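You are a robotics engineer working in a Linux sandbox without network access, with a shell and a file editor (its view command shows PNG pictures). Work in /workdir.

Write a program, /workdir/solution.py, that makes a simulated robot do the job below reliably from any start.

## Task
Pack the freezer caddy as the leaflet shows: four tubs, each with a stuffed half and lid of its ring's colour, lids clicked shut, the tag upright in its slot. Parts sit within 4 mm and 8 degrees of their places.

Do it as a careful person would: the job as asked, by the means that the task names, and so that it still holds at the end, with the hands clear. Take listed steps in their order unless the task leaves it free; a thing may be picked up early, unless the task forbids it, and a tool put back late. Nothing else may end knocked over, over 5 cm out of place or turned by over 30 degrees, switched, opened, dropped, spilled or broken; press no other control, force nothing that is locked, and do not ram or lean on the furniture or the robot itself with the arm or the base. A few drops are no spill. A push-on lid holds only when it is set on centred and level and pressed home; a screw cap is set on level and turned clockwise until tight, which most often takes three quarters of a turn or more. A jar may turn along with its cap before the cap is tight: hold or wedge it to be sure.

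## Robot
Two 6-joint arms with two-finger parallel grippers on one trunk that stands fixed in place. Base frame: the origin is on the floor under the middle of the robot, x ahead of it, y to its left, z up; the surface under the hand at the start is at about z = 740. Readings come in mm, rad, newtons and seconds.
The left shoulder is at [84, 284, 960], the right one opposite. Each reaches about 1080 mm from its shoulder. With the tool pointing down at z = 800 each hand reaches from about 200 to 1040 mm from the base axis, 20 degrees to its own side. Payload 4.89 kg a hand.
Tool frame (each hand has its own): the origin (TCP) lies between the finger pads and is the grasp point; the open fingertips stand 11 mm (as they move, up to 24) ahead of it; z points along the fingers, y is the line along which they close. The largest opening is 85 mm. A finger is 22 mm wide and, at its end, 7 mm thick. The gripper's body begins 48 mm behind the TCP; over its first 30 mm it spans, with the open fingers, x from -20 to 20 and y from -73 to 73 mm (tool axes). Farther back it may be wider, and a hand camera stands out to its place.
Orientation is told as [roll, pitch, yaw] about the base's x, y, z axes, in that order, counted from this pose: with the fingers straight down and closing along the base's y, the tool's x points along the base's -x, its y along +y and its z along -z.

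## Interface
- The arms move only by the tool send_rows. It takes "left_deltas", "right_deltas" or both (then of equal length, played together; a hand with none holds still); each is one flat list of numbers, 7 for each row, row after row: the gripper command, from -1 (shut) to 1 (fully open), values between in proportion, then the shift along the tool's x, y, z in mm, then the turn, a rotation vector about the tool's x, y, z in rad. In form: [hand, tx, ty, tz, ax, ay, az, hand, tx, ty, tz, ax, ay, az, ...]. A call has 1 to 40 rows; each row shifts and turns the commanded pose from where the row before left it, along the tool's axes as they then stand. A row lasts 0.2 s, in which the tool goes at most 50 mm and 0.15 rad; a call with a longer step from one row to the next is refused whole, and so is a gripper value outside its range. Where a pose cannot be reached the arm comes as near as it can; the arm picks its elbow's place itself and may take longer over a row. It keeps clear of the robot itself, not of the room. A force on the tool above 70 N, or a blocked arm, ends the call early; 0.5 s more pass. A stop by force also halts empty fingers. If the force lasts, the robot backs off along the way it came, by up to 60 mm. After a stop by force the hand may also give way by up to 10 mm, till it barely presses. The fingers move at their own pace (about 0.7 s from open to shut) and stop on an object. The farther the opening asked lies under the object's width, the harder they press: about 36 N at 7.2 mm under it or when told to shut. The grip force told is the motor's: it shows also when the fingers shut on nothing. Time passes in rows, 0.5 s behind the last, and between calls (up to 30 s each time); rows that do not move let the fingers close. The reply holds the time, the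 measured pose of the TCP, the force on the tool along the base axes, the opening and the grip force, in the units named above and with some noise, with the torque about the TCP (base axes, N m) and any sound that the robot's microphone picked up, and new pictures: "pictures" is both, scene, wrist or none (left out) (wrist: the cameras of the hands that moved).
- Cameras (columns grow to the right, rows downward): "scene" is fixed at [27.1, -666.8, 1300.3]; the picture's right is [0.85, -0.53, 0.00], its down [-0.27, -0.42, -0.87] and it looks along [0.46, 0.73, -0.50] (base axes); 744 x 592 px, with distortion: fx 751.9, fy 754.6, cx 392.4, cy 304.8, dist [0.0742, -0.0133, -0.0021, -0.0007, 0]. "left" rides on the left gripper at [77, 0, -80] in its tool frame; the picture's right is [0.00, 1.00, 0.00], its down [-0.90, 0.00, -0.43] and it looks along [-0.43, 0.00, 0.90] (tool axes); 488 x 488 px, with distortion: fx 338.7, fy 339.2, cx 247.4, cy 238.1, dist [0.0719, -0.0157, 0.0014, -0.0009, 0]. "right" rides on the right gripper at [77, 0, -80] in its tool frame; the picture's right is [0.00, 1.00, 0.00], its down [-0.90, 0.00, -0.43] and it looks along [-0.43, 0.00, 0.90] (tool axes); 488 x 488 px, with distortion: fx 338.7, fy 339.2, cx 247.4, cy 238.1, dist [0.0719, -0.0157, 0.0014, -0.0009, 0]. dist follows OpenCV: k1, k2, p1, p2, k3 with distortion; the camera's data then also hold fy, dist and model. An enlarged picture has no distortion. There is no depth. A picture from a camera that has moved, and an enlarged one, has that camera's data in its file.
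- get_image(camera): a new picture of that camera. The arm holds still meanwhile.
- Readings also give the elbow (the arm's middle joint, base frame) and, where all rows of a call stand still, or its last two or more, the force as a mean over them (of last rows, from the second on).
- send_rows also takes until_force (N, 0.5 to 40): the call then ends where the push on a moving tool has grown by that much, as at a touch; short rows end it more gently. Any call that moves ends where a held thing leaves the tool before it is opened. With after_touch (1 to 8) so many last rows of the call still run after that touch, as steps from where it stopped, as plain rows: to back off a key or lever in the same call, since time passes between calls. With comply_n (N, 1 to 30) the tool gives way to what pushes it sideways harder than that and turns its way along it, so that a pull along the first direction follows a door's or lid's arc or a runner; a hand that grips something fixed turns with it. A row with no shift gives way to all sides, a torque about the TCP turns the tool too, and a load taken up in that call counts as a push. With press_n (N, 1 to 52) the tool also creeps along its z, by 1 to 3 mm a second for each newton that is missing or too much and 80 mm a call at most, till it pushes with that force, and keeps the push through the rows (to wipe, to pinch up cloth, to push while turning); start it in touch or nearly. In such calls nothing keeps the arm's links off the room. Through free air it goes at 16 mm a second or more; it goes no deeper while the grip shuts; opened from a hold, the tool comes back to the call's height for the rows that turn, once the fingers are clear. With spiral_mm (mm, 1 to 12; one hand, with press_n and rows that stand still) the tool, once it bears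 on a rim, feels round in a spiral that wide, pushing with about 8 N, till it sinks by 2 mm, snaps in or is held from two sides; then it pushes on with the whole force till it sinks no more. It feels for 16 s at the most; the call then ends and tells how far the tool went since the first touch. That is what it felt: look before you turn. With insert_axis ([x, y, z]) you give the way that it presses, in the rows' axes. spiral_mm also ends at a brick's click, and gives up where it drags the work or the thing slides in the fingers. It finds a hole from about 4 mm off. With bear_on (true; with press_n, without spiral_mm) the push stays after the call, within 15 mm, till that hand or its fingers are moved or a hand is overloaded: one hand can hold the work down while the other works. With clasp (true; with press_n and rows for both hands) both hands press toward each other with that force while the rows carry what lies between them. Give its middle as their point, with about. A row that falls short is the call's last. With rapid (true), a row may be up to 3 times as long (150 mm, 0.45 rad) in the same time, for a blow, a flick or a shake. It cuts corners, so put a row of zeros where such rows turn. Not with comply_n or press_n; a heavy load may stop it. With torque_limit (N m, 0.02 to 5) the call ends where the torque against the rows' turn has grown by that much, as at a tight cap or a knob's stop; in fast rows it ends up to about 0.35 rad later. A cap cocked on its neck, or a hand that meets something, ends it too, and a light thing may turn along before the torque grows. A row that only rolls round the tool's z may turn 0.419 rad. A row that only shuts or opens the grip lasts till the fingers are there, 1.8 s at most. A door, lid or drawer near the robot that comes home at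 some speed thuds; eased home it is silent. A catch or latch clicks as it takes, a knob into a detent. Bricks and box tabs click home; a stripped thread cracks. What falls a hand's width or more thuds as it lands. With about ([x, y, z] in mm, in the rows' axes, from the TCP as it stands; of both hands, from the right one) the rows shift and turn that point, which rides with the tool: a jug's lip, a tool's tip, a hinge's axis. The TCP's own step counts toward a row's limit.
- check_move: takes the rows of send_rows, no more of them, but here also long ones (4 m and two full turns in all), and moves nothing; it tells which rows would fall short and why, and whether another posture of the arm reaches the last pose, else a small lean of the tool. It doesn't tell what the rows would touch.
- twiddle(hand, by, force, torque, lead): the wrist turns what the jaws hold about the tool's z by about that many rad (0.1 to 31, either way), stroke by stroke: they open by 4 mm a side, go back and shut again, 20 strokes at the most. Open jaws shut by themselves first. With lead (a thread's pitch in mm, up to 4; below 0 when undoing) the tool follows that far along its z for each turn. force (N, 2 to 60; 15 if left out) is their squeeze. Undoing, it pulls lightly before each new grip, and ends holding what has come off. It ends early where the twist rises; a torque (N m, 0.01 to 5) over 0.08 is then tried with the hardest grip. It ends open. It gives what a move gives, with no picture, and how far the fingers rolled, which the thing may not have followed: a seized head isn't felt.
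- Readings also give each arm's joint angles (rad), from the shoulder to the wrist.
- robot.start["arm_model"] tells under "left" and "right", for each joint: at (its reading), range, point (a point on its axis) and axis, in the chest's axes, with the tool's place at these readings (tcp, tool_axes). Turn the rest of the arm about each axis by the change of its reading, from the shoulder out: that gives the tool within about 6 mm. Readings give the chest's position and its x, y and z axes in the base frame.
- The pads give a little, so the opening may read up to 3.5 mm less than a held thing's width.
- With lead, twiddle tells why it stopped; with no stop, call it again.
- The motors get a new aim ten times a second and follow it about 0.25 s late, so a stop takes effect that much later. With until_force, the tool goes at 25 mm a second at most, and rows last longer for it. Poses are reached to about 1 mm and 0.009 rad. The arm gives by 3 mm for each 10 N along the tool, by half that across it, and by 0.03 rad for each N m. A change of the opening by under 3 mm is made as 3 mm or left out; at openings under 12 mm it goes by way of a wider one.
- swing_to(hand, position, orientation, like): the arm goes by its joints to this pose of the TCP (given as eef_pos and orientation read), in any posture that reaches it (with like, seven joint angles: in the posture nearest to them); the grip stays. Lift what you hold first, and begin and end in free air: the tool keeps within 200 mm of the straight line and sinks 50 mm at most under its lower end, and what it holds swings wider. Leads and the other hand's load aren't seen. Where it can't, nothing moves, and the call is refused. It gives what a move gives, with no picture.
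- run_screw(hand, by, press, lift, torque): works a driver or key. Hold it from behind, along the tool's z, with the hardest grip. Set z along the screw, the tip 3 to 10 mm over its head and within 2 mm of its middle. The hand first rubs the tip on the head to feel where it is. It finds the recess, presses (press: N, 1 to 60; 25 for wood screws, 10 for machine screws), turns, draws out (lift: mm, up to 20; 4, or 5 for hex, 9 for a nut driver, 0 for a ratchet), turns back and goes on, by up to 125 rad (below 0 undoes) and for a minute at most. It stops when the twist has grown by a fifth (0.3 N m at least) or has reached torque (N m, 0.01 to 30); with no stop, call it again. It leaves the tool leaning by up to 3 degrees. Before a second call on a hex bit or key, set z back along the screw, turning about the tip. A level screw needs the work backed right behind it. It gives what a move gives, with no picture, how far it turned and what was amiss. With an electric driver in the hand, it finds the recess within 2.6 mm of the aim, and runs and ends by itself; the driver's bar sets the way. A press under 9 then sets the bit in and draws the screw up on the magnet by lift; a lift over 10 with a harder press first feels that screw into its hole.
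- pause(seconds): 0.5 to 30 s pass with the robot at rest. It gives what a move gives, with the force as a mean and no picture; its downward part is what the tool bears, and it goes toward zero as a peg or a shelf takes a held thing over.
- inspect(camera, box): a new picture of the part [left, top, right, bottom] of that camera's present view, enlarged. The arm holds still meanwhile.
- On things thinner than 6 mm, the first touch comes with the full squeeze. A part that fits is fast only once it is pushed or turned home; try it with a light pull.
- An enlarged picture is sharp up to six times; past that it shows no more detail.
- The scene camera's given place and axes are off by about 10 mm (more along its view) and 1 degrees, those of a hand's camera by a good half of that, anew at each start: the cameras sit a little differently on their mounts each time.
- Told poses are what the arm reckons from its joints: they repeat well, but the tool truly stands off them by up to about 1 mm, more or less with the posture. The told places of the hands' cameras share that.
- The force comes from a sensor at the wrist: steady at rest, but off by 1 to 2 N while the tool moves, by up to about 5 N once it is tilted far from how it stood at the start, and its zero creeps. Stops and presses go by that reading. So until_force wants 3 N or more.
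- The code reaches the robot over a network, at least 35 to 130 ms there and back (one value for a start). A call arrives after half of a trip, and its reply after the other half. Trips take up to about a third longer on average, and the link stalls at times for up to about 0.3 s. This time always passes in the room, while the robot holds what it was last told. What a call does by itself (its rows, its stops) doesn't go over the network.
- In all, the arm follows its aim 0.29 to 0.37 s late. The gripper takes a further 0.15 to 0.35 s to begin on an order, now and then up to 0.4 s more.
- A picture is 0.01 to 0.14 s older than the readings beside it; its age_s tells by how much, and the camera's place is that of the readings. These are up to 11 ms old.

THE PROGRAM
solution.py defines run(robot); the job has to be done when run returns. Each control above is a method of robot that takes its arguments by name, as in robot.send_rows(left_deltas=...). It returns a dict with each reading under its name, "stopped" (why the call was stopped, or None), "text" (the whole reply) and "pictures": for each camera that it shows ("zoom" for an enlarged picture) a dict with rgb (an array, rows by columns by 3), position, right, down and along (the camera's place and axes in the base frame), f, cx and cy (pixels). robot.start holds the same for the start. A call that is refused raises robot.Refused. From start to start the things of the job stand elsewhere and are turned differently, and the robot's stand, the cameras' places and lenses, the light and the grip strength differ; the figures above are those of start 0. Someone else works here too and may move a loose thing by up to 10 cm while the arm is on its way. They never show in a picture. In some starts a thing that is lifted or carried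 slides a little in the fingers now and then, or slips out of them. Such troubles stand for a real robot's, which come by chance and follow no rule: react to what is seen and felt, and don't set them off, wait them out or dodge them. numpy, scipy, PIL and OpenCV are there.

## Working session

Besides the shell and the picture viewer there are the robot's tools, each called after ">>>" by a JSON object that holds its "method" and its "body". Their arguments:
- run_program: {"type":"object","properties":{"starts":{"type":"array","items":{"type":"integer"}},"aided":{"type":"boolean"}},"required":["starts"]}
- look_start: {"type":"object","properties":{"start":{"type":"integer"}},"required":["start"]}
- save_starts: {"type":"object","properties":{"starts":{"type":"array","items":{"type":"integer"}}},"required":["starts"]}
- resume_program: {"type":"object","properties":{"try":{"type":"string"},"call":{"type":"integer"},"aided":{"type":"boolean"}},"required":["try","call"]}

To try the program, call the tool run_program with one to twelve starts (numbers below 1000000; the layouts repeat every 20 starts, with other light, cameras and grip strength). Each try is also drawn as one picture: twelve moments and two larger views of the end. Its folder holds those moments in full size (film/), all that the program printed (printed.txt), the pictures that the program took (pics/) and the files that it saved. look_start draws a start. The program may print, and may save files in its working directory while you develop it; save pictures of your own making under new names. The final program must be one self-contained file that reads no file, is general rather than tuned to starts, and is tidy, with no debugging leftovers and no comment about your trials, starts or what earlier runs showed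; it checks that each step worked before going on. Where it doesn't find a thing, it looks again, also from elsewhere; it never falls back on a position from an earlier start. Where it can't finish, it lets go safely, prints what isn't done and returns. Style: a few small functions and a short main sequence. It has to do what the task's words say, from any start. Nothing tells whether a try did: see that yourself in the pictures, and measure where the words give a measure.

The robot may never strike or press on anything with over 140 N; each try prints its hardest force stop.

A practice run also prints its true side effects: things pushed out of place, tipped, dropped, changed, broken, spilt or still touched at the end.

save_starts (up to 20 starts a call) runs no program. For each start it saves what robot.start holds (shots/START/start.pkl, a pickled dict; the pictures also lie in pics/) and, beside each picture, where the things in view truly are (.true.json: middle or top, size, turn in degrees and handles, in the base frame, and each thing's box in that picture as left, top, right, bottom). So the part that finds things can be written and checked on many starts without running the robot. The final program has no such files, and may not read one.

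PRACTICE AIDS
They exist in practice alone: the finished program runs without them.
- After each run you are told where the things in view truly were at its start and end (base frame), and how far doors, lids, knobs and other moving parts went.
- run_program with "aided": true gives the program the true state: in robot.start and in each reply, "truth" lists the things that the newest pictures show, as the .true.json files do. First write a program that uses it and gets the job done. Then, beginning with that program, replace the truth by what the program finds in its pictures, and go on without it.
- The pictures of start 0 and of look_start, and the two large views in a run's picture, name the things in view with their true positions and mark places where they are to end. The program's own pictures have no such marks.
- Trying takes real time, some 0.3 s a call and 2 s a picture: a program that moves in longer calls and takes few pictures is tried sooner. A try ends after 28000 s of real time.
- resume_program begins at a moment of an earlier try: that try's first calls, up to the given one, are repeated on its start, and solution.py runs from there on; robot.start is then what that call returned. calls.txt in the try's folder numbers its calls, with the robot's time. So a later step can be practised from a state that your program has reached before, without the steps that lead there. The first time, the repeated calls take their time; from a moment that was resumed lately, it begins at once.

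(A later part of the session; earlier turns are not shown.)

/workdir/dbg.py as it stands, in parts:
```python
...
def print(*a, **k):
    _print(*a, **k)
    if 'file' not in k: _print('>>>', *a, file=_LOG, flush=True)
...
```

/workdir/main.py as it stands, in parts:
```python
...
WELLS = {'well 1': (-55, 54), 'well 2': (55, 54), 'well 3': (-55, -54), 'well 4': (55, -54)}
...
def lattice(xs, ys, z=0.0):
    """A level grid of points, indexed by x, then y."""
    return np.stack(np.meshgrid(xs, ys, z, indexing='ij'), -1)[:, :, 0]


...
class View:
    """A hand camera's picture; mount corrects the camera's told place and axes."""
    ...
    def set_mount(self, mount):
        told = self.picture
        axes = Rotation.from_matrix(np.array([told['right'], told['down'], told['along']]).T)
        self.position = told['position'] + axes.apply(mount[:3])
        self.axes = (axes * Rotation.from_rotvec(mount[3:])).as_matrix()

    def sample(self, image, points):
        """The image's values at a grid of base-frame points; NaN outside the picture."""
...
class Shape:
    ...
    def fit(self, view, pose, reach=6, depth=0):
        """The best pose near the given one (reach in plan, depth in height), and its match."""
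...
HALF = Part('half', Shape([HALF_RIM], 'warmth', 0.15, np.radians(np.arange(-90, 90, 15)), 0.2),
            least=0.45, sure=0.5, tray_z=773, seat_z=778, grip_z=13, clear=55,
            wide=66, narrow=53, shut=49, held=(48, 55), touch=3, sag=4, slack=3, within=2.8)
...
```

>>> {"method": "run_program", "body": {"starts": [500,501,502,503,504,505,506,507,508,509,510,511]}}

```text
start 500: the program ran to its end; ended at 534 s after 403 calls; force stops 0; side effects: none; picture: runs/029_start500/film.png
truly, at the start (base frame, mm): freezer caddy middle [489.0, 126.0, 753.0], turned 93.0 degrees; freezer tub middle [592.0, 522.0, 770.0], turned -120.0 degrees; red stuffed half middle [356.0, 530.0, 763.0], turned 3.0 degrees; freezer tub middle [585.0, 370.0, 770.0], turned 160.0 degrees; orange stuffed half middle [378.0, -106.0, 763.0], turned -4.0 degrees; freezer tub middle [458.0, 506.0, 770.0], turned -95.0 degrees; orange stuffed half middle [343.0, 375.0, 763.0], turned -14.0 degrees; freezer tub middle [448.0, 382.0, 770.0], turned -95.0 degrees; red stuffed half middle [364.0, -260.0, 763.0], turned 72.0 degrees; freezer tag middle [385.0, -180.0, 772.0], turned 2.0 degrees; red tub lid middle [602.0, -109.0, 759.0], turned -88.0 degrees; orange tub lid middle [482.0, -114.0, 759.0], turned -88.0 degrees; orange tub lid middle [487.0, -238.0, 759.0], turned -88.0 degrees; red tub lid middle [607.0, -233.0, 759.0], turned -88.0 degrees; grey lid tray middle [497.0, -175.0, 749.0], turned -88.0 degrees; blue tub tray middle [465.0, 443.0, 746.0], turned -95.0 degrees
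truly, at the end (base frame, mm): freezer caddy middle [489.0, 126.0, 753.0], turned 93.0 degrees; freezer tub middle [532.0, 72.0, 771.0], turned -120.0 degrees; red stuffed half middle [424.0, 67.0, 768.0], turned -86.0 degrees; freezer tub middle [527.0, 182.0, 771.0], turned 164.0 degrees; orange stuffed half middle [533.0, 72.0, 768.0], turned 92.0 degrees; freezer tub middle [421.0, 178.0, 771.0], turned -93.0 degrees; orange stuffed half middle [421.0, 177.0, 768.0], turned -86.0 degrees; freezer tub middle [423.0, 67.0, 771.0], turned -95.0 degrees; red stuffed half middle [526.0, 182.0, 768.0], turned 92.0 degrees; freezer tag middle [600.0, 131.0, 776.0], turned 92.0 degrees; red tub lid middle [527.0, 182.0, 805.0], turned -87.0 degrees; orange tub lid middle [532.0, 72.0, 805.0], turned -79.0 degrees; orange tub lid middle [421.0, 178.0, 805.0], turned -88.0 degrees; red tub lid middle [423.0, 67.0, 805.0], turned -88.0 degrees; blue tub tray middle [465.0, 443.0, 746.0], turned -95.0 degrees
The tag did not go home; trying again.
The caddy is packed.

start 501: the program ran to its end; ended at 560 s after 415 calls; force stops 0; side effects: none; picture: runs/029_start501/film.png
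truly, at the start (base frame, mm): freezer caddy middle [602.0, -21.0, 753.0], turned -85.0 degrees; freezer tub middle [682.0, 323.0, 770.0], turned -90.0 degrees; red stuffed half middle [458.0, 341.0, 763.0], turned 8.0 degrees; freezer tub middle [681.0, 199.0, 770.0], turned -90.0 degrees; orange stuffed half middle [476.0, -252.0, 763.0], turned -2.0 degrees; freezer tub middle [562.0, 324.0, 770.0], turned -90.0 degrees; orange stuffed half middle [456.0, 185.0, 763.0], turned -9.0 degrees; freezer tub middle [561.0, 200.0, 770.0], turned -90.0 degrees; red stuffed half middle [485.0, -400.0, 763.0], turned 9.0 degrees; freezer tag middle [484.0, -326.0, 772.0], turned 4.0 degrees; red tub lid middle [700.0, -250.0, 759.0], turned -86.0 degrees; orange tub lid middle [580.0, -258.0, 759.0], turned -86.0 degrees; orange tub lid middle [588.0, -382.0, 759.0], turned -86.0 degrees; red tub lid middle [708.0, -374.0, 759.0], turned -86.0 degrees; grey lid tray middle [596.0, -319.0, 749.0], turned -86.0 degrees; blue tub tray middle [573.0, 262.0, 746.0], turned -90.0 degrees
truly, at the end (base frame, mm): freezer caddy middle [602.0, -21.0, 753.0], turned -85.0 degrees; freezer tub middle [565.0, -78.0, 771.0], turned -90.0 degrees; red stuffed half middle [665.0, 39.0, 768.0], turned -84.0 degrees; freezer tub middle [557.0, 30.0, 771.0], turned -56.0 degrees; orange stuffed half middle [557.0, 30.0, 768.0], turned 95.0 degrees; freezer tub middle [674.0, -70.0, 771.0], turned -90.0 degrees; orange stuffed half middle [674.0, -70.0, 768.0], turned -83.0 degrees; freezer tub middle [664.0, 38.0, 771.0], turned -62.0 degrees; red stuffed half middle [566.0, -78.0, 768.0], turned 93.0 degrees; freezer tag middle [491.0, -30.0, 776.0], turned 94.0 degrees; red tub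 lid middle [664.0, 38.0, 805.0], turned -86.0 degrees; orange tub lid middle [674.0, -70.0, 805.0], turned -86.0 degrees; orange tub lid middle [557.0, 30.0, 805.0], turned -86.0 degrees; red tub lid middle [565.0, -78.0, 805.0], turned -83.0 degrees
Missed the tag; looking again.
The caddy is packed.

start 502: the program ran to its end; ended at 523 s after 397 calls; force stops 0; side effects: none; picture: runs/029_start502/film.png
truly, at the start (base frame, mm): freezer caddy middle [486.0, 124.0, 753.0], turned -91.0 degrees; freezer tub middle [556.0, 533.0, 770.0], turned -83.0 degrees; red stuffed half middle [332.0, 520.0, 763.0], turned 15.0 degrees; freezer tub middle [572.0, 410.0, 770.0], turned -83.0 degrees; orange stuffed half middle [380.0, -114.0, 763.0], turned -5.0 degrees; freezer tub middle [437.0, 517.0, 770.0], turned -83.0 degrees; orange stuffed half middle [352.0, 365.0, 763.0], turned -2.0 degrees; freezer tub middle [453.0, 394.0, 770.0], turned -83.0 degrees; red stuffed half middle [382.0, -263.0, 763.0], turned 6.0 degrees; freezer tag middle [385.0, -188.0, 772.0], turned 1.0 degrees; red tub lid middle [604.0, -123.0, 759.0], turned -89.0 degrees; orange tub lid middle [484.0, -125.0, 759.0], turned -89.0 degrees; orange tub lid middle [486.0, -249.0, 759.0], turned -89.0 degrees; red tub lid middle [606.0, -247.0, 759.0], turned -89.0 degrees; blue tub tray middle [457.0, 457.0, 746.0], turned -83.0 degrees; grey lid tray middle [497.0, -187.0, 749.0], turned -89.0 degrees
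truly, at the end (base frame, mm): freezer caddy middle [486.0, 124.0, 753.0], turned -91.0 degrees; freezer tub middle [447.0, 180.0, 771.0], turned -82.0 degrees; red stuffed half middle [556.0, 180.0, 768.0], turned -91.0 degrees; freezer tub middle [447.0, 70.0, 771.0], turned -85.0 degrees; freezer tub middle [555.0, 180.0, 771.0], turned -82.0 degrees; freezer tub middle [554.0, 69.0, 771.0], turned -85.0 degrees; freezer tag middle [375.0, 126.0, 776.0], turned 89.0 degrees; red tub lid middle [447.0, 70.0, 805.0], turned -90.0 degrees; orange tub lid middle [554.0, 69.0, 805.0], turned -89.0 degrees; orange tub lid middle [447.0, 180.0, 805.0], turned -89.0 degrees; red tub lid middle [555.0, 180.0, 805.0], turned -85.0 degrees; blue tub tray middle [457.0, 457.0, 746.0], turned -83.0 degrees
The caddy is packed.

start 503: the program ran to its end; ended at 511 s after 387 calls; force stops 0; side effects: none; picture: runs/029_start503/film.png
truly, at the start (base frame, mm): freezer caddy middle [604.0, 124.0, 753.0], turned 94.0 degrees; freezer tub middle [650.0, 509.0, 770.0], turned -81.0 degrees; red stuffed half middle [427.0, 489.0, 763.0], turned 17.0 degrees; freezer tub middle [670.0, 387.0, 770.0], turned -81.0 degrees; orange stuffed half middle [471.0, -114.0, 763.0], turned -1.0 degrees; freezer tub middle [532.0, 490.0, 770.0], turned -81.0 degrees; orange stuffed half middle [452.0, 335.0, 763.0], turned 0.0 degrees; freezer tub middle [552.0, 367.0, 770.0], turned -81.0 degrees; red stuffed half middle [483.0, -261.0, 763.0], turned 10.0 degrees; freezer tag middle [481.0, -187.0, 772.0], turned 5.0 degrees; red tub lid middle [695.0, -106.0, 759.0], turned -85.0 degrees; orange tub lid middle [575.0, -117.0, 759.0], turned -85.0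 degrees; orange tub lid middle [586.0, -240.0, 759.0], turned -85.0 degrees; red tub lid middle [706.0, -230.0, 759.0], turned -85.0 degrees; blue tub tray middle [554.0, 431.0, 746.0], turned -81.0 degrees; grey lid tray middle [593.0, -177.0, 749.0], turned -85.0 degrees
truly, at the end (base frame, mm): freezer caddy middle [604.0, 124.0, 753.0], turned 94.0 degrees; freezer tub middle [648.0, 72.0, 771.0], turned -68.0 degrees; freezer tub middle [642.0, 182.0, 771.0], turned -79.0 degrees; orange stuffed half middle [535.0, 173.0, 768.0], turned -86.0 degrees; freezer tub middle [534.0, 175.0, 771.0], turned -79.0 degrees; freezer tag middle [714.0, 132.0, 776.0], turned 94.0 degrees; red tub lid middle [540.0, 65.0, 805.0], turned -85.0 degrees; orange tub lid middle [534.0, 175.0, 805.0], turned -85.0 degrees; orange tub lid middle [648.0, 72.0, 805.0], turned -85.0 degrees; red tub lid middle [642.0, 182.0, 805.0], turned -85.0 degrees; blue tub tray middle [554.0, 431.0, 746.0], turned -81.0 degrees
The caddy is packed.

start 504: the program ran to its end; ended at 540 s after 405 calls; force stops 0; side effects: none; picture: runs/029_start504/film.png
truly, at the start (base frame, mm): freezer caddy middle [454.0, 24.0, 753.0], turned -86.0 degrees; freezer tub middle [512.0, 400.0, 770.0], turned -83.0 degrees; red stuffed half middle [287.0, 391.0, 763.0], turned 15.0 degrees; freezer tub middle [526.0, 277.0, 770.0], turned -83.0 degrees; orange stuffed half middle [325.0, -202.0, 763.0], turned -2.0 degrees; freezer tub middle [392.0, 386.0, 770.0], turned -83.0 degrees; orange stuffed half middle [305.0, 236.0, 763.0], turned -2.0 degrees; freezer tub middle [406.0, 263.0, 770.0], turned -83.0 degrees; red stuffed half middle [312.0, -328.0,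 763.0], turned 171.0 degrees; freezer tag middle [334.0, -276.0, 772.0], turned 4.0 degrees; red tub lid middle [550.0, -201.0, 759.0], turned -86.0 degrees; orange tub lid middle [430.0, -208.0, 759.0], turned -86.0 degrees; orange tub lid middle [438.0, -332.0, 759.0], turned -86.0 degrees; red tub lid middle [558.0, -324.0, 759.0], turned -86.0 degrees; grey lid tray middle [446.0, -269.0, 749.0], turned -86.0 degrees; blue tub tray middle [411.0, 326.0, 746.0], turned -83.0 degrees
truly, at the end (base frame, mm): freezer caddy middle [454.0, 24.0, 753.0], turned -86.0 degrees; freezer tub middle [410.0, 76.0, 771.0], turned -84.0 degrees; red stuffed half middle [518.0, 83.0, 768.0], turned 94.0 degrees; freezer tub middle [419.0, -34.0, 771.0], turned -85.0 degrees; orange stuffed half middle [526.0, -27.0, 768.0], turned 96.0 degrees; freezer tub middle [526.0, -27.0, 771.0], turned -84.0 degrees; orange stuffed half middle [411.0, 75.0, 768.0], turned -85.0 degrees; freezer tub middle [518.0, 84.0, 771.0], turned -55.0 degrees; red stuffed half middle [419.0, -35.0, 768.0], turned -86.0 degrees; freezer tag middle [343.0, 16.0, 776.0], turned 95.0 degrees; red tub lid middle [518.0, 84.0, 805.0], turned -86.0 degrees; orange tub lid middle [526.0, -27.0, 805.0], turned -83.0 degrees; orange tub lid middle [410.0, 76.0, 805.0], turned -86.0 degrees; red tub lid middle [419.0, -34.0, 805.0], turned -86.0 degrees
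Missed the half; looking again.
The caddy is packed.

start 505: the program ran to its end; ended at 522 s after 409 calls; force stops 0; side effects: none; picture: runs/029_start505/film.png
truly, at the start (base frame, mm): freezer caddy middle [541.0, 68.0, 753.0], turned -88.0 degrees; freezer tub middle [652.0, 467.0, 770.0], turned -79.0 degrees; red stuffed half middle [429.0, 441.0, 763.0], turned 19.0 degrees; freezer tub middle [690.0, 319.0, 770.0], turned -124.0 degrees; orange stuffed half middle [458.0, -181.0, 763.0], turned 1.0 degrees; freezer tub middle [534.0, 445.0, 770.0], turned -79.0 degrees; orange stuffed half middle [458.0, 288.0, 763.0], turned 2.0 degrees; freezer tub middle [557.0, 323.0, 770.0], turned -79.0 degrees; red stuffed half middle [453.0, -340.0, 764.0], turned -17.0 degrees; freezer tag middle [470.0, -254.0, 772.0], turned 7.0 degrees; red tub lid middle [681.0, -166.0, 759.0], turned -83.0 degrees; orange tub lid middle [562.0, -180.0, 759.0], turned -83.0 degrees; orange tub lid middle [577.0, -303.0, 759.0], turned -83.0 degrees; red tub lid middle [696.0, -289.0, 759.0], turned -83.0 degrees; blue tub tray middle [558.0, 386.0, 746.0], turned -79.0 degrees; grey lid tray middle [581.0, -240.0, 749.0], turned -83.0 degrees
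truly, at the end (base frame, mm): freezer caddy middle [541.0, 68.0, 753.0], turned -88.0 degrees; freezer tub middle [500.0, 123.0, 771.0], turned -78.0 degrees; red stuffed half middle [608.0, 125.0, 768.0], turned -88.0 degrees; freezer tub middle [504.0, 11.0, 771.0], turned -125.0 degrees; freezer tub middle [608.0, 126.0, 771.0], turned -79.0 degrees; freezer tub middle [611.0, 15.0, 771.0], turned -80.0 degrees; freezer tag middle [430.0, 64.0, 776.0], turned 92.0 degrees; red tub lid middle [504.0, 11.0, 805.0], turned -83.0 degrees; orange tub lid middle [500.0, 123.0, 805.0], turned -83.0 degrees; orange tub lid middle [611.0, 15.0, 805.0], turned -83.0 degrees; red tub lid middle [608.0, 126.0, 805.0], turned -83.0 degrees; blue tub tray middle [558.0, 386.0, 746.0], turned -79.0 degrees
The caddy is packed.

start 506: the program ran to its end; ended at 548 s after 400 calls; force stops 0; side effects: none; picture: runs/029_start506/film.png
truly, at the start (base frame, mm): freezer caddy middle [611.0, 135.0, 753.0], turned -77.0 degrees; freezer tub middle [739.0, 530.0, 770.0], turned -90.0 degrees; red stuffed half middle [515.0, 548.0, 763.0], turned 8.0 degrees; freezer tub middle [738.0, 406.0, 770.0], turned -90.0 degrees; orange stuffed half middle [508.0, -123.0, 763.0], turned -1.0 degrees; freezer tub middle [619.0, 531.0, 770.0], turned -90.0 degrees; orange stuffed half middle [514.0, 392.0, 763.0], turned -9.0 degrees; freezer tub middle [618.0, 407.0, 770.0], turned -90.0 degrees; red stuffed half middle [522.0, -271.0, 763.0], turned 10.0 degrees; freezer tag middle [519.0, -197.0, 772.0], turned 5.0 degrees; red tub lid middle [732.0, -114.0, 759.0], turned -85.0 degrees; orange tub lid middle [613.0, -126.0, 759.0], turned -85.0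 degrees; orange tub lid middle [625.0, -249.0, 759.0], turned -85.0 degrees; red tub lid middle [744.0, -238.0, 759.0], turned -85.0 degrees; grey lid tray middle [631.0, -186.0, 749.0], turned -85.0 degrees; blue tub tray middle [630.0, 469.0, 746.0], turned -90.0 degrees
truly, at the end (base frame, mm): freezer caddy middle [612.0, 135.0, 753.0], turned -77.0 degrees; freezer tub middle [561.0, 179.0, 771.0], turned -90.0 degrees; red stuffed half middle [665.0, 203.0, 768.0], turned -78.0 degrees; freezer tub middle [587.0, 72.0, 771.0], turned -91.0 degrees; freezer tub middle [690.0, 96.0, 771.0], turned -89.0 degrees; orange stuffed half middle [690.0, 95.0, 768.0], turned -73.0 degrees; freezer tub middle [664.0, 204.0, 771.0], turned -63.0 degrees; freezer tag middle [503.0, 111.0, 776.0], turned 103.0 degrees; red tub lid middle [587.0, 72.0, 805.0], turned -85.0 degrees; orange tub lid middle [561.0, 179.0, 805.0], turned -84.0 degrees; orange tub lid middle [690.0, 96.0, 805.0], turned -84.0 degrees; red tub lid middle [664.0, 204.0, 805.0], turned -84.0 degrees; blue tub tray middle [630.0, 469.0, 746.0], turned -90.0 degrees
The caddy is packed.

start 507: the program ran to its end; ended at 553 s after 418 calls; force stops 0; side effects: none; picture: runs/029_start507/film.png
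truly, at the start (base frame, mm): freezer caddy middle [516.0, 223.0, 753.0], turned -93.0 degrees; freezer tub middle [642.0, 562.0, 770.0], turned -93.0 degrees; red stuffed half middle [419.0, 590.0, 763.0], turned 5.0 degrees; freezer tub middle [635.0, 438.0, 770.0], turned -93.0 degrees; orange stuffed half middle [429.0, -60.0, 763.0], turned -5.0 degrees; freezer tub middle [522.0, 568.0, 770.0], turned -93.0 degrees; orange stuffed half middle [411.0, 434.0, 763.0], turned -12.0 degrees; freezer tub middle [516.0, 445.0, 770.0], turned -93.0 degrees; red stuffed half middle [406.0, -229.0, 763.0], turned 88.0 degrees; freezer tag middle [434.0, -134.0, 772.0], turned 1.0 degrees; red tub lid middle [654.0, -69.0, 759.0], turned -89.0 degrees; orange tub lid middle [534.0, -71.0, 759.0], turned -89.0 degrees; orange tub lid middle [535.0, -195.0, 759.0], turned -89.0 degrees; red tub lid middle [655.0, -193.0, 759.0], turned -89.0 degrees; blue tub tray middle [531.0, 506.0, 746.0], turned -93.0 degrees; grey lid tray middle [546.0, -133.0, 749.0], turned -89.0 degrees
truly, at the end (base frame, mm): freezer caddy middle [516.0, 223.0, 753.0], turned -93.0 degrees; freezer tub middle [473.0, 169.0, 771.0], turned -95.0 degrees; red stuffed half middle [588.0, 275.0, 768.0], turned -92.0 degrees; freezer tub middle [480.0, 281.0, 771.0], turned -63.0 degrees; freezer tub middle [580.0, 164.0, 771.0], turned -94.0 degrees; freezer tub middle [588.0, 275.0, 771.0], turned -64.0 degrees; freezer tag middle [405.0, 229.0, 776.0], turned 87.0 degrees; red tub lid middle [588.0, 275.0, 805.0], turned -90.0 degrees; orange tub lid middle [580.0, 164.0, 805.0], turned -90.0 degrees; orange tub lid middle [480.0, 281.0, 805.0], turned -89.0 degrees; red tub lid middle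 [473.0, 169.0, 805.0], turned -89.0 degrees
Missed the half; looking again.
Missed the half; looking again.
The caddy is packed.

start 508: the program ran to its end; ended at 512 s after 390 calls; force stops 0; side effects: none; picture: runs/029_start508/film.png
truly, at the start (base frame, mm): freezer caddy middle [591.0, 162.0, 753.0], turned -84.0 degrees; freezer tub middle [644.0, 553.0, 770.0], turned -79.0 degrees; red stuffed half middle [421.0, 525.0, 763.0], turned 19.0 degrees; freezer tub middle [681.0, 407.0, 770.0], turned -106.0 degrees; orange stuffed half middle [461.0, -127.0, 763.0], turned -1.0 degrees; freezer tub middle [527.0, 530.0, 770.0], turned -79.0 degrees; orange stuffed half middle [452.0, 372.0, 763.0], turned 2.0 degrees; freezer tub middle [551.0, 408.0, 770.0], turned -79.0 degrees; red stuffed half middle [474.0, -275.0, 763.0], turned 10.0 degrees; freezer tag middle [471.0, -200.0, 772.0], turned 5.0 degrees; red tub lid middle [685.0, -119.0, 759.0], turned -85.0 degrees; orange tub lid middle [565.0, -130.0, 759.0], turned -85.0 degrees; orange tub lid middle [577.0, -253.0, 759.0], turned -85.0 degrees; red tub lid middle [696.0, -243.0, 759.0], turned -85.0 degrees; blue tub tray middle [550.0, 471.0, 746.0], turned -79.0 degrees; grey lid tray middle [583.0, -190.0, 749.0], turned -85.0 degrees
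truly, at the end (base frame, mm): freezer caddy middle [591.0, 162.0, 753.0], turned -84.0 degrees; freezer tub middle [545.0, 213.0, 771.0], turned -77.0 degrees; red stuffed half middle [652.0, 222.0, 768.0], turned -83.0 degrees; freezer tub middle [559.0, 103.0, 771.0], turned -109.0 degrees; freezer tub middle [652.0, 223.0, 771.0], turned -78.0 degrees; freezer tub middle [664.0, 113.0, 771.0], turned -79.0 degrees; freezer tag middle [481.0, 152.0, 776.0], turned 96.0 degrees; red tub lid middle [559.0, 103.0, 805.0], turned -82.0 degrees; orange tub lid middle [664.0, 113.0, 805.0], turned -84.0 degrees; orange tub lid middle [545.0, 213.0, 805.0], turned -85.0 degrees; red tub lid middle [652.0, 223.0, 805.0], turned -85.0 degrees
The caddy is packed.

start 509: the program ran to its end; ended at 513 s after 384 calls; force stops 0; side effects: none; picture: runs/029_start509/film.png
truly, at the start (base frame, mm): freezer caddy middle [561.0, 12.0, 753.0], turned -90.0 degrees; freezer tub middle [689.0, 421.0, 770.0], turned 63.0 degrees; red stuffed half middle [455.0, 432.0, 763.0], turned 6.0 degrees; freezer tub middle [675.0, 286.0, 770.0], turned -92.0 degrees; orange stuffed half middle [454.0, -238.0, 763.0], turned 2.0 degrees; freezer tub middle [558.0, 414.0, 770.0], turned -92.0 degrees; orange stuffed half middle [450.0, 276.0, 763.0], turned -11.0 degrees; freezer tub middle [555.0, 290.0, 770.0], turned -92.0 degrees; red stuffed half middle [475.0, -385.0, 763.0], turned 13.0 degrees; freezer tag middle [468.0, -311.0, 772.0], turned 8.0 degrees; red tub lid middle [677.0, -218.0, 759.0], turned -82.0 degrees; orange tub lid middle [558.0, -235.0, 759.0], turned -82.0 degrees; orange tub lid middle [576.0, -358.0, 759.0], turned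 -82.0 degrees; red tub lid middle [695.0, -340.0, 759.0], turned -82.0 degrees; blue tub tray middle [569.0, 351.0, 746.0], turned -92.0 degrees; freezer leaflet middle [869.0, 106.0, 873.0], turned -88.0 degrees
truly, at the end (base frame, mm): freezer caddy middle [561.0, 12.0, 753.0], turned -90.0 degrees; freezer tub middle [521.0, -43.0, 771.0], turned 63.0 degrees; red stuffed half middle [629.0, 67.0, 768.0], turned -89.0 degrees; freezer tub middle [521.0, 69.0, 771.0], turned -90.0 degrees; freezer tub middle [630.0, -44.0, 771.0], turned -92.0 degrees; freezer tub middle [629.0, 67.0, 771.0], turned -63.0 degrees; freezer tag middle [450.0, 13.0, 776.0], turned 90.0 degrees; red tub lid middle [521.0, -43.0, 805.0], turned -82.0 degrees; orange tub lid middle [630.0, -44.0, 805.0], turned -81.0 degrees; orange tub lid middle [521.0, 69.0, 805.0], turned -79.0 degrees; red tub lid middle [629.0, 67.0, 805.0], turned -79.0 degrees; blue tub tray middle [569.0, 351.0, 746.0], turned -92.0 degrees
The caddy is packed.

start 510: the program ran to its end; ended at 520 s after 395 calls; force stops 0; side effects: none; picture: runs/029_start510/film.png
truly, at the start (base frame, mm): freezer caddy middle [435.0, 47.0, 753.0], turned -94.0 degrees; freezer tub middle [563.0, 441.0, 770.0], turned -83.0 degrees; red stuffed half middle [338.0, 431.0, 763.0], turned 15.0 degrees; freezer tub middle [577.0, 318.0, 770.0], turned -83.0 degrees; orange stuffed half middle [375.0, -202.0, 763.0], turned -2.0 degrees; freezer tub middle [443.0, 427.0, 770.0], turned -83.0 degrees; orange stuffed half middle [356.0, 276.0, 763.0], turned -2.0 degrees; freezer tub middle [458.0, 304.0, 770.0], turned -83.0 degrees; red stuffed half middle [385.0, -350.0, 763.0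], turned 9.0 degrees; freezer tag middle [384.0, -276.0, 772.0], turned 4.0 degrees; red tub lid middle [600.0, -201.0, 759.0], turned -86.0 degrees; orange tub lid middle [480.0, -208.0, 759.0], turned -86.0 degrees; orange tub lid middle [488.0, -332.0, 759.0], turned -86.0 degrees; red tub lid middle [608.0, -324.0, 759.0], turned -86.0 degrees; blue tub tray middle [463.0, 367.0, 746.0], turned -83.0 degrees; grey lid tray middle [496.0, -269.0, 749.0], turned -86.0 degrees
truly, at the end (base frame, mm): freezer caddy middle [435.0, 47.0, 753.0], turned -94.0 degrees; freezer tub middle [401.0, 106.0, 771.0], turned -81.0 degrees; red stuffed half middle [509.0, 95.0, 768.0], turned -94.0 degrees; freezer tub middle [392.0, -6.0, 771.0], turned -85.0 degrees; orange stuffed half middle [400.0, 105.0, 768.0], turned 87.0 degrees; freezer tub middle [509.0, 96.0, 771.0], turned -81.0 degrees; orange stuffed half middle [501.0, -13.0, 768.0], turned -94.0 degrees; freezer tub middle [501.0, -14.0, 771.0], turned -85.0 degrees; red stuffed half middle [392.0, -5.0, 768.0], turned 86.0 degrees; freezer tag middle [325.0, 55.0, 776.0], turned 86.0 degrees; red tub lid middle [509.0, 96.0, 805.0], turned -86.0 degrees; orange tub lid middle [501.0, -14.0, 805.0], turned -86.0 degrees; orange tub lid middle [401.0, 106.0, 805.0], turned -86.0 degrees; red tub lid middle [392.0, -6.0, 805.0], turned -87.0 degrees; blue tub tray middle [463.0, 367.0, 746.0], turned -83.0 degrees
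The caddy is packed.

start 511: the program ran to its end; ended at 494 s after 387 calls; force stops 0; side effects: none; picture: runs/029_start511/film.png
truly, at the start (base frame, mm): freezer caddy middle [540.0, 34.0, 753.0], turned -83.0 degrees; freezer tub middle [659.0, 390.0, 770.0], turned -87.0 degrees; red stuffed half middle [434.0, 394.0, 763.0], turned 11.0 degrees; freezer tub middle [665.0, 266.0, 770.0], turned -87.0 degrees; orange stuffed half middle [468.0, -203.0, 763.0], turned 0.0 degrees; freezer tub middle [539.0, 384.0, 770.0], turned -87.0 degrees; orange stuffed half middle [442.0, 238.0, 763.0], turned -6.0 degrees; freezer tub middle [545.0, 260.0, 770.0], turned -87.0 degrees; red stuffed half middle [483.0, -351.0, 763.0], turned 11.0 degrees; freezer tag middle [479.0, -276.0, 772.0], turned 6.0 degrees; red tub lid middle [692.0, -193.0, 759.0], turned -84.0 degrees; orange tub lid middle [572.0, -205.0, 759.0], turned -84.0 degrees; orange tub lid middle [585.0, -328.0, 759.0], turned -84.0 degrees; red tub lid middle [704.0, -316.0, 759.0], turned -84.0 degrees; blue tub tray middle [554.0, 322.0, 746.0], turned -87.0 degrees; grey lid tray middle [591.0, -265.0, 749.0], turned -84.0 degrees
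truly, at the end (base frame, mm): freezer caddy middle [540.0, 34.0, 753.0], turned -83.0 degrees; freezer tub middle [495.0, 85.0, 771.0], turned -87.0 degrees; red stuffed half middle [602.0, 95.0, 768.0], turned -83.0 degrees; freezer tub middle [507.0, -25.0, 771.0], turned -88.0 degrees; orange stuffed half middle [494.0, 84.0, 768.0], turned 96.0 degrees; freezer tub middle [601.0, 97.0, 771.0], turned -86.0 degrees; orange stuffed half middle [614.0, -13.0, 768.0], turned -82.0 degrees; freezer tub middle [615.0, -12.0, 771.0], turned -86.0 degrees; red stuffed half middle [507.0, -25.0, 768.0], turned 96.0 degrees; freezer tag middle [431.0, 23.0, 776.0], turned 96.0 degrees; red tub lid middle [507.0, -25.0, 805.0], turned -84.0 degrees; orange tub lid middle [615.0, -12.0, 805.0], turned -84.0 degrees; orange tub lid middle [495.0, 85.0, 805.0], turned -84.0 degrees; red tub lid middle [601.0, 97.0, 805.0], turned -85.0 degrees
The caddy is packed.
```

```bash
cd /workdir; cat > meas2.py <<'EOF'
import numpy as np
def turned(p, a): c, s = np.cos(a), np.sin(a); return np.array([c*p[0]-s*p[1], s*p[0]+c*p[1]])
D = {
500: ((489,126,93), [(532,72),(527,182),(421,178),(423,67)], [(424,67,-86),(533,72,92),(421,177,-86),(526,182,92)], (600,131,92)),
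501: ((602,-21,-85), [(565,-78),(557,30),(674,-70),(664,38)], [(665,39,-84),(557,30,95),(674,-70,-83),(566,-78,93)], (491,-30,94)),
502: ((486,124,-91), [(447,180),(447,70),(555,180),(554,69)], [(556,180,-91)], (375,126,89)),
503: ((604,124,94), [(648,72),(642,182),(534,175),(540,65)], [(535,173,-86)], (714,132,94)),
504: ((454,24,-86), [(410,76),(419,-34),(526,-27),(518,84)], [(518,83,94),(526,-27,96),(411,75,-85),(419,-35,-86)], (343,16,95)),
505: ((541,68,-88), [(500,123),(504,11),(608,126),(611,15)], [(608,125,-88)], (430,64,92)),
506: ((612,135,-77), [(561,179),(587,72),(690,96),(664,204)], [(665,203,-78),(690,95,-73)], (503,111,103)),
507: ((516,223,-93), [(473,169),(480,281),(580,164),(588,275)], [(588,275,-92)], (405,229,87)),
508: ((591,162,-84), [(545,213),(559,103),(652,223),(664,113)], [(652,222,-83)], (481,152,96)),
509: ((561,12,-90), [(521,-43),(521,69),(630,-44),(629,67)], [(629,67,-89)], (450,13,90)),
510: ((435,47,-94), [(401,106),(392,-6),(509,96),(501,-14)], [(509,95,-94),(400,105,87),(501,-13,-94),(392,-5,86)], (325,55,86)),
511: ((540,34,-83), [(495,85),(507,-25),(601,97),(615,-12)], [(602,95,-83),(494,84,96),(614,-13,-82),(507,-25,96)], (431,23,96)),
}
for k, (c, tubs, halves, tag) in D.items():
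    a = np.radians(c[2]); o = np.array(c[:2]) + turned((0, 14), a)
    W = [o + turned((x, y), a) for x in (-55, 55) for y in (-54, 54)]
    e = lambda p: min(np.hypot(*(np.array(p[:2]) - w)) for w in W)
    t = lambda d: abs((d - c[2] + 90) % 180 - 90)
    print(k, 'tub/lid', np.round([e(p) for p in tubs], 1), 'half', np.round([e(p) for p in halves], 1), 'deg', max(t(p[2]) for p in halves), 'tag', round(np.hypot(*(np.array(tag[:2]) - o - turned((0, -125), a))), 1), t(tag[2]))
EOF
python3 meas2.py; ls runs/029_start507 runs/029_start507/film; ls runs/029_start507/pics | wc -l; ls runs/029_start507/pics | tail -30 | tr '\n' ' '
```

```text
500 tub/lid [1.2 1.4 2.9 1.1] half [0.5 1.7 2.8 1. ] deg 1 tag 0.8 1
501 tub/lid [2.3 0.5 0.6 2. ] half [0.7 0.5 0.6 1.6] deg 2 tag 0.8 1
502 tub/lid [0.3 2.  2.2 1.5] half [2.4] deg 0 tag 0.1 0
503 tub/lid [0.3 2.  1.9 0.6] half [2.9] deg 0 tag 0.8 0
504 tub/lid [0.3 1.1 0.9 0.4] half [0.6 0.9 1.3 1.7] deg 2 tag 0.4 1
505 tub/lid [1.7 1.2 1.2 0.4] half [1.] deg 0 tag 0.1 0
506 tub/lid [0.7 1.7 0.9 1.9] half [1.3 1.8] deg 4 tag 1.3 0
507 tub/lid [1.2 1.4 1.2 1.4] half [1.4] deg 1 tag 0.2 0
508 tub/lid [0.7 2.  1.2 1.5] half [2.] deg 1 tag 1.6 0
509 tub/lid [0.  2.  1.4 0. ] half [0.] deg 1 tag 1.0 0
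510 tub/lid [2.5 1.2 2.6 2.4] half [3.2 1.1 2.  0.7] deg 1 tag 0.8 0
511 tub/lid [1.9 0.5 0.2 0.9] half [2.2 0.5 0.7 0.5] deg 1 tag 2.8 1
runs/029_start507:
calls.txt
film
film.png
pics
printed.txt
solution.py

runs/029_start507/film:
00_0s.png
01_32s.png
02_63s.png
03_86s.png
04_110s.png
05_138s.png
06_183s.png
07_229s.png
08_284s.png
09_353s.png
10_462s.png
11_553s.png
216
405_right.json 405_right.png 409_right.json 409_right.png 411_right.json 411_right.png 423_right.json 423_right.png 425_right.json 425_right.png 428_right.json 428_right.png 432_right.json 432_right.png 437_right.json 437_right.png 440_right.json 440_right.png 452_right.json 452_right.png 455_right.json 455_right.png 457_right.json 457_right.png 459_right.json 459_right.png 461_right.json 461_right.png 463_right.json 463_right.png 
```

View /workdir/runs/029_start507/film.png

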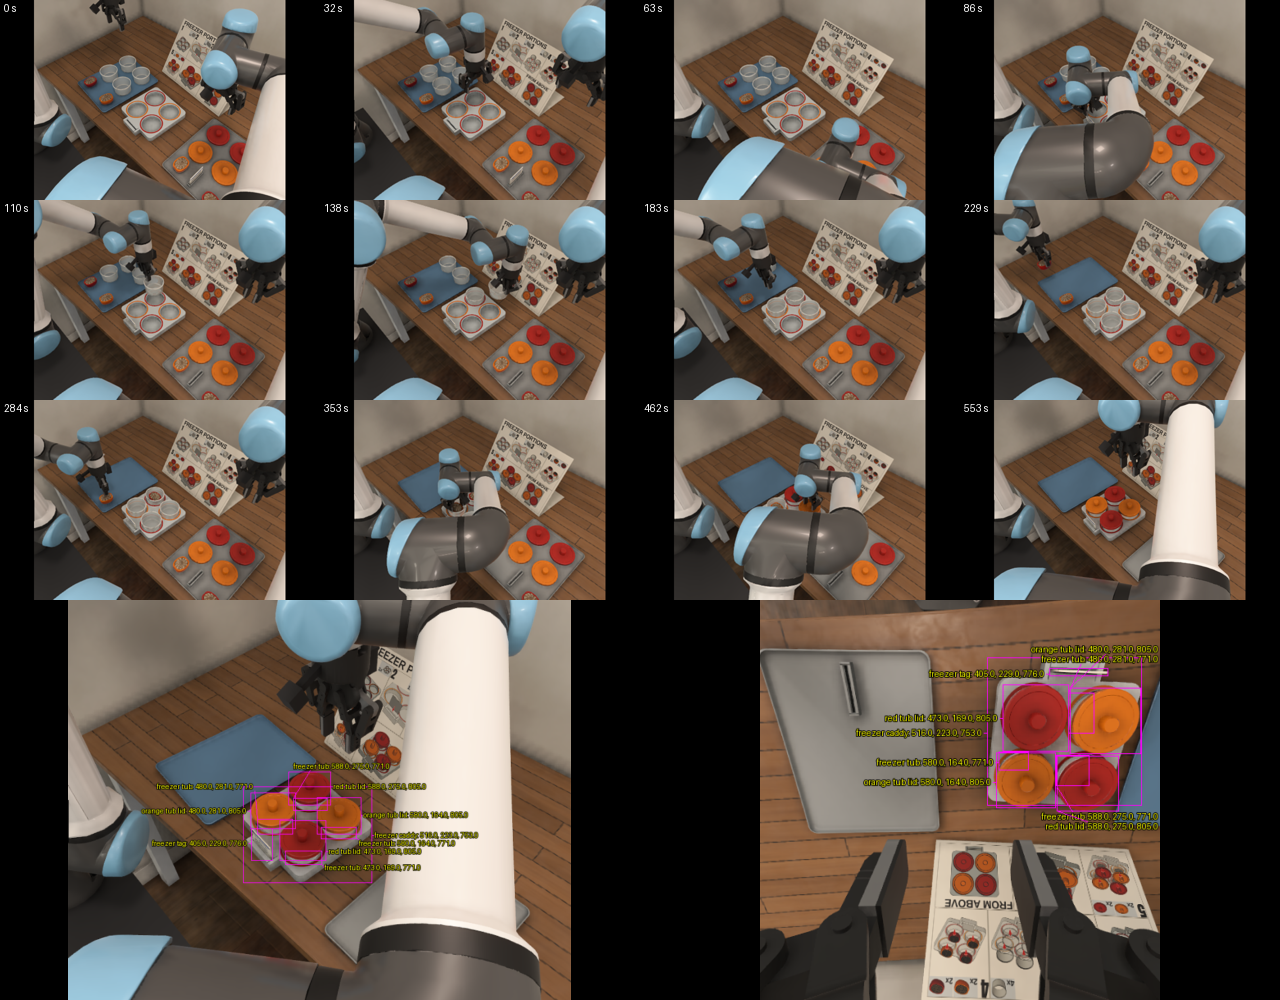

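```bash
cd /workdir; cat runs/029_start507/pics/405_right.json | head -c 600; echo; cat > hid.py <<'EOF'
import glob, json, sys, numpy as np, cv2
from main import *
def load(f):
    j = json.load(open(f[:-3] + 'json')); j = {k: np.array(v) if isinstance(v, list) else v for k, v in j.items()}
    j['rgb'] = cv2.cvtColor(cv2.imread(f), cv2.COLOR_BGR2RGB); return j
CAD = eval(sys.argv[2]); tiles = []
for k, c in CAD.items():
    a = np.radians(c[2]); o = np.r_[np.array(c[:2]) + turned((0, 14), a), 778, a]
    best = None
    for f in sorted(glob.glob(f'runs/{sys.argv[1]}_start{k}/pics/*[t].png'))[45:]:
        p = load(f)
        if p['position'][2] < 960: continue
        v = View(p, np.zeros(6))
        s = [HALF.shape.fit(v, o + np.r_[turned(xy, a), 0, 0], 12)[1] for xy in WELLS.values()]
        if best is None or min(s) > best[0]: best = (min(s), f, v)
    v = best[2]
    g = np.arange(-150, 150, 0.85)
    im = np.nan_to_num(v.sample(v.rgb, o[:3] + turned(lattice(g * 0.85, g * 0.95 - 15), a))).astype(np.uint8)
    im = np.ascontiguousarray(im); cv2.putText(im, f'{k} {best[1].split("/")[-1][:3]}', (4, 16), 0, 0.55, (255, 255, 0), 1); tiles.append(im)
rows = [np.hstack(tiles[i:i + 4]) for i in range(0, len(tiles), 4)]
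cv2.imwrite('my/hidden.png', cv2.cvtColor(np.vstack(rows), cv2.COLOR_RGB2BGR))
EOF
python3 hid.py 029 "{500:(489,126,93),501:(602,-21,-85),502:(486,124,-91),503:(604,124,94),504:(454,24,-86),505:(541,68,-88),506:(612,135,-77),507:(516,223,-93),508:(591,162,-84),509:(561,12,-90),510:(435,47,-94),511:(540,34,-83)}"
```

```text
{"position": [456.8, 279.2, 984.4], "right": [-0.0004, 1.0, -0.0015], "down": [0.9023, 0.001, 0.4312], "along": [0.4311, -0.0011, -0.9023], "f": 338.7, "cx": 247.4, "cy": 238.1, "fy": 339.2, "dist": [0.0719, -0.0157, 0.0014, -0.0009, 0], "model": "radial", "age_s": 0.015}
```

View /workdir/my/hidden.png

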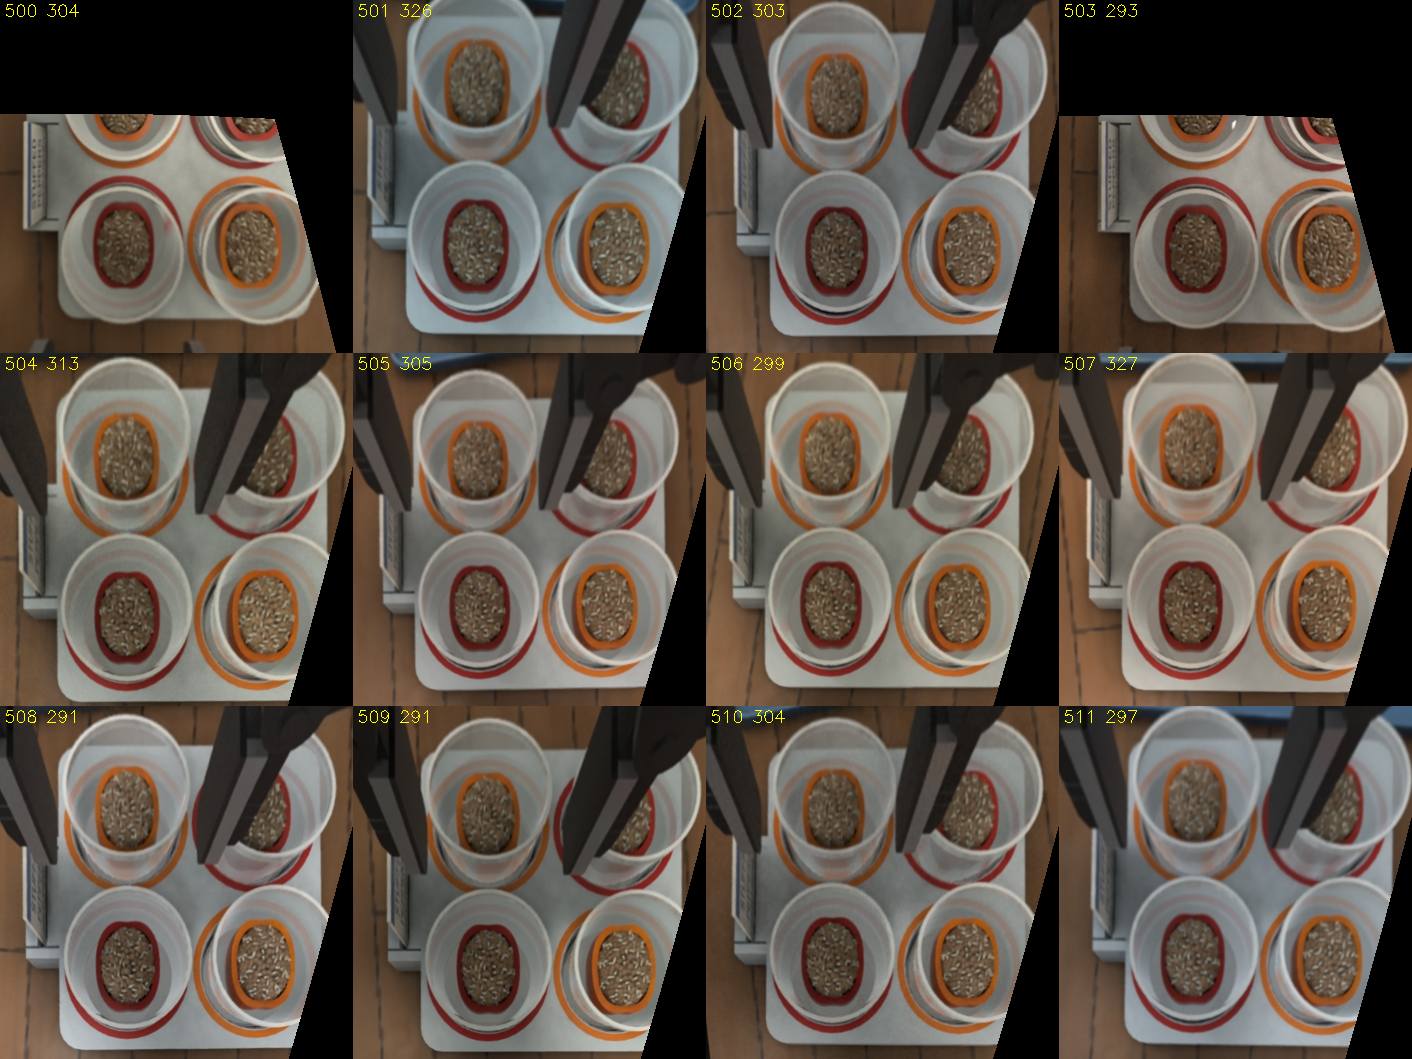

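```bash
cd /workdir; python3 - <<'EOF'
import glob, json, numpy as np
for k, lo, hi in ((500, 35, 85), (501, 35, 75), (504, 175, 320), (507, 175, 330)):
    print(k)
    out = []
    for f in sorted(glob.glob(f'runs/029_start{k}/pics/*t.json')):
        n = int(f.split('/')[-1][:3])
        if lo <= n <= hi:
            p = json.load(open(f))['position']; out.append(f"{f.split('/')[-1][:5]}({p[0]:.0f},{p[1]:.0f},{p[2]:.0f})")
    print(' '.join(out))
    print('pauses', [l.split()[:2] for l in open(f'runs/029_start{k}/calls.txt') if 'pause' in l])
EOF
grep -c pause runs/029_*/calls.txt
```

```text
500
036_r(466,19,1029) 038_r(318,-204,1200) 042_r(308,-182,945) 046_r(308,-182,880) 052_r(599,108,984) 064_r(601,108,984) 072_r(612,54,902)
pauses []
501
037_r(611,-118,1030) 040_r(458,-349,1198) 043_r(407,-330,946) 050_r(407,-331,880) 059_r(458,-351,1200) 063_r(407,-333,945) 070_r(406,-332,881)
pauses [['43', '74.7'], ['44', '75.9']]
504
178_l(396,-85,984) 188_l(351,-85,984) 190_l(310,355,1200) 195_r(212,374,930) 199_r(213,372,866) 204_r(518,61,984) 210_r(522,7,925) 218_r(521,16,984) 220_r(310,-305,1200) 223_r(249,-199,931) 226_r(249,-200,864) 232_r(526,-49,984) 235_r(531,-104,924) 237_r(533,-103,925) 245_r(530,-92,984) 247_r(311,-305,1199) 250_l(310,355,1200) 253_l(227,237,932) 259_l(229,240,866) 264_l(408,98,984) 267_l(403,154,926) 269_l(403,152,926) 277_l(404,143,985) 279_l(309,358,1198) 282_r(310,-305,1198) 285_r(235,-317,931) 289_r(311,-307,1199) 292_r(252,-347,930) 295_r(253,-349,865) 300_r(420,-56,984) 306_r(424,-111,925) 313_r(423,-101,984) 315_r(308,-304,1199) 319_r(471,-203,923)
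pauses []
507
176_l(407,118,983) 179_l(376,552,1201) 182_l(342,584,931) 185_l(344,583,866) 191_l(589,297,985) 194_l(592,352,926) 196_l(589,350,926) 198_l(590,351,927) 206_l(591,341,984) 208_l(374,554,1199) 212_l(336,448,932) 216_l(338,451,865) 225_l(373,553,1200) 228_l(339,454,930) 234_l(340,458,867) 242_l(374,552,1199) 245_l(338,452,931) 248_l(339,455,866) 254_l(583,186,985) 257_l(586,242,925) 260_l(585,241,926) 268_l(585,232,984) 270_l(375,552,1200) 273_r(373,-108,1199) 276_r(354,-55,930) 280_r(354,-52,866) 285_r(479,259,985) 288_r(475,203,925) 291_r(476,204,928) 299_r(476,214,984) 301_r(374,-108,1199) 304_r(402,-306,931) 311_r(404,-305,865) 316_r(470,148,985) 319_r(470,93,925) 327_r(470,103,984) 329_r(371,-109,1198)
pauses [['188', '266.1'], ['189', '267.2'], ['204', '285.0'], ['205', '286.2']]
runs/029_start500/calls.txt:0
runs/029_start501/calls.txt:2
runs/029_start502/calls.txt:0
runs/029_start503/calls.txt:0
runs/029_start504/calls.txt:0
runs/029_start505/calls.txt:0
runs/029_start506/calls.txt:0
runs/029_start507/calls.txt:4
runs/029_start508/calls.txt:0
runs/029_start509/calls.txt:0
runs/029_start510/calls.txt:0
runs/029_start511/calls.txt:0
```

```bash
cd /workdir; python3 - <<'EOF'
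import cv2, numpy as np, glob
def t(k, n):
    im = cv2.resize(cv2.imread(glob.glob(f'runs/029_start{k}/pics/{n:03d}_*t.png')[0]), (300, 300), interpolation=cv2.INTER_AREA)
    cv2.putText(im, f'{k} {n}', (4, 16), 0, 0.55, (0, 255, 255), 1); return im
rows = [[(501, 43), (501, 50), (501, 59), (501, 63), (501, 70)], [(504, 282), (504, 285), (504, 289), (504, 292), (504, 295)], [(507, 216), (507, 228), (507, 234), (507, 245), (507, 248)]]
cv2.imwrite('my/miss.png', np.vstack([np.hstack([t(*x) for x in r]) for r in rows]))
EOF
sed -n 37,48p runs/029_start501/calls.txt | tr '\n' ';'; echo; sed -n 182,208p runs/029_start507/calls.txt | tr '\n' ';'
```

```text
37 66.5 s send_rows;38 67.6 s send_rows;39 70.0 s send_rows;40 70.1 s get_image;41 71.8 s send_rows;42 73.5 s send_rows;43 74.7 s pause;44 75.9 s pause;45 77.4 s send_rows;46 79.3 s send_rows;47 79.5 s get_image;48 80.3 s check_move;
182 256.9 s send_rows;183 259.5 s send_rows;184 259.6 s get_image;185 261.7 s send_rows;186 263.3 s send_rows;187 264.8 s send_rows;188 266.1 s pause;189 267.2 s pause;190 268.8 s send_rows;191 270.9 s send_rows;192 271.0 s get_image;193 271.4 s check_move;194 273.8 s send_rows;195 273.9 s get_image;196 275.0 s send_rows;197 276.1 s send_rows;198 277.2 s send_rows;199 278.3 s send_rows;200 280.7 s send_rows;201 280.8 s get_image;202 282.3 s send_rows;203 283.8 s send_rows;204 285.0 s pause;205 286.2 s pause;206 287.7 s send_rows;207 289.8 s send_rows;208 289.9 s get_image;
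```

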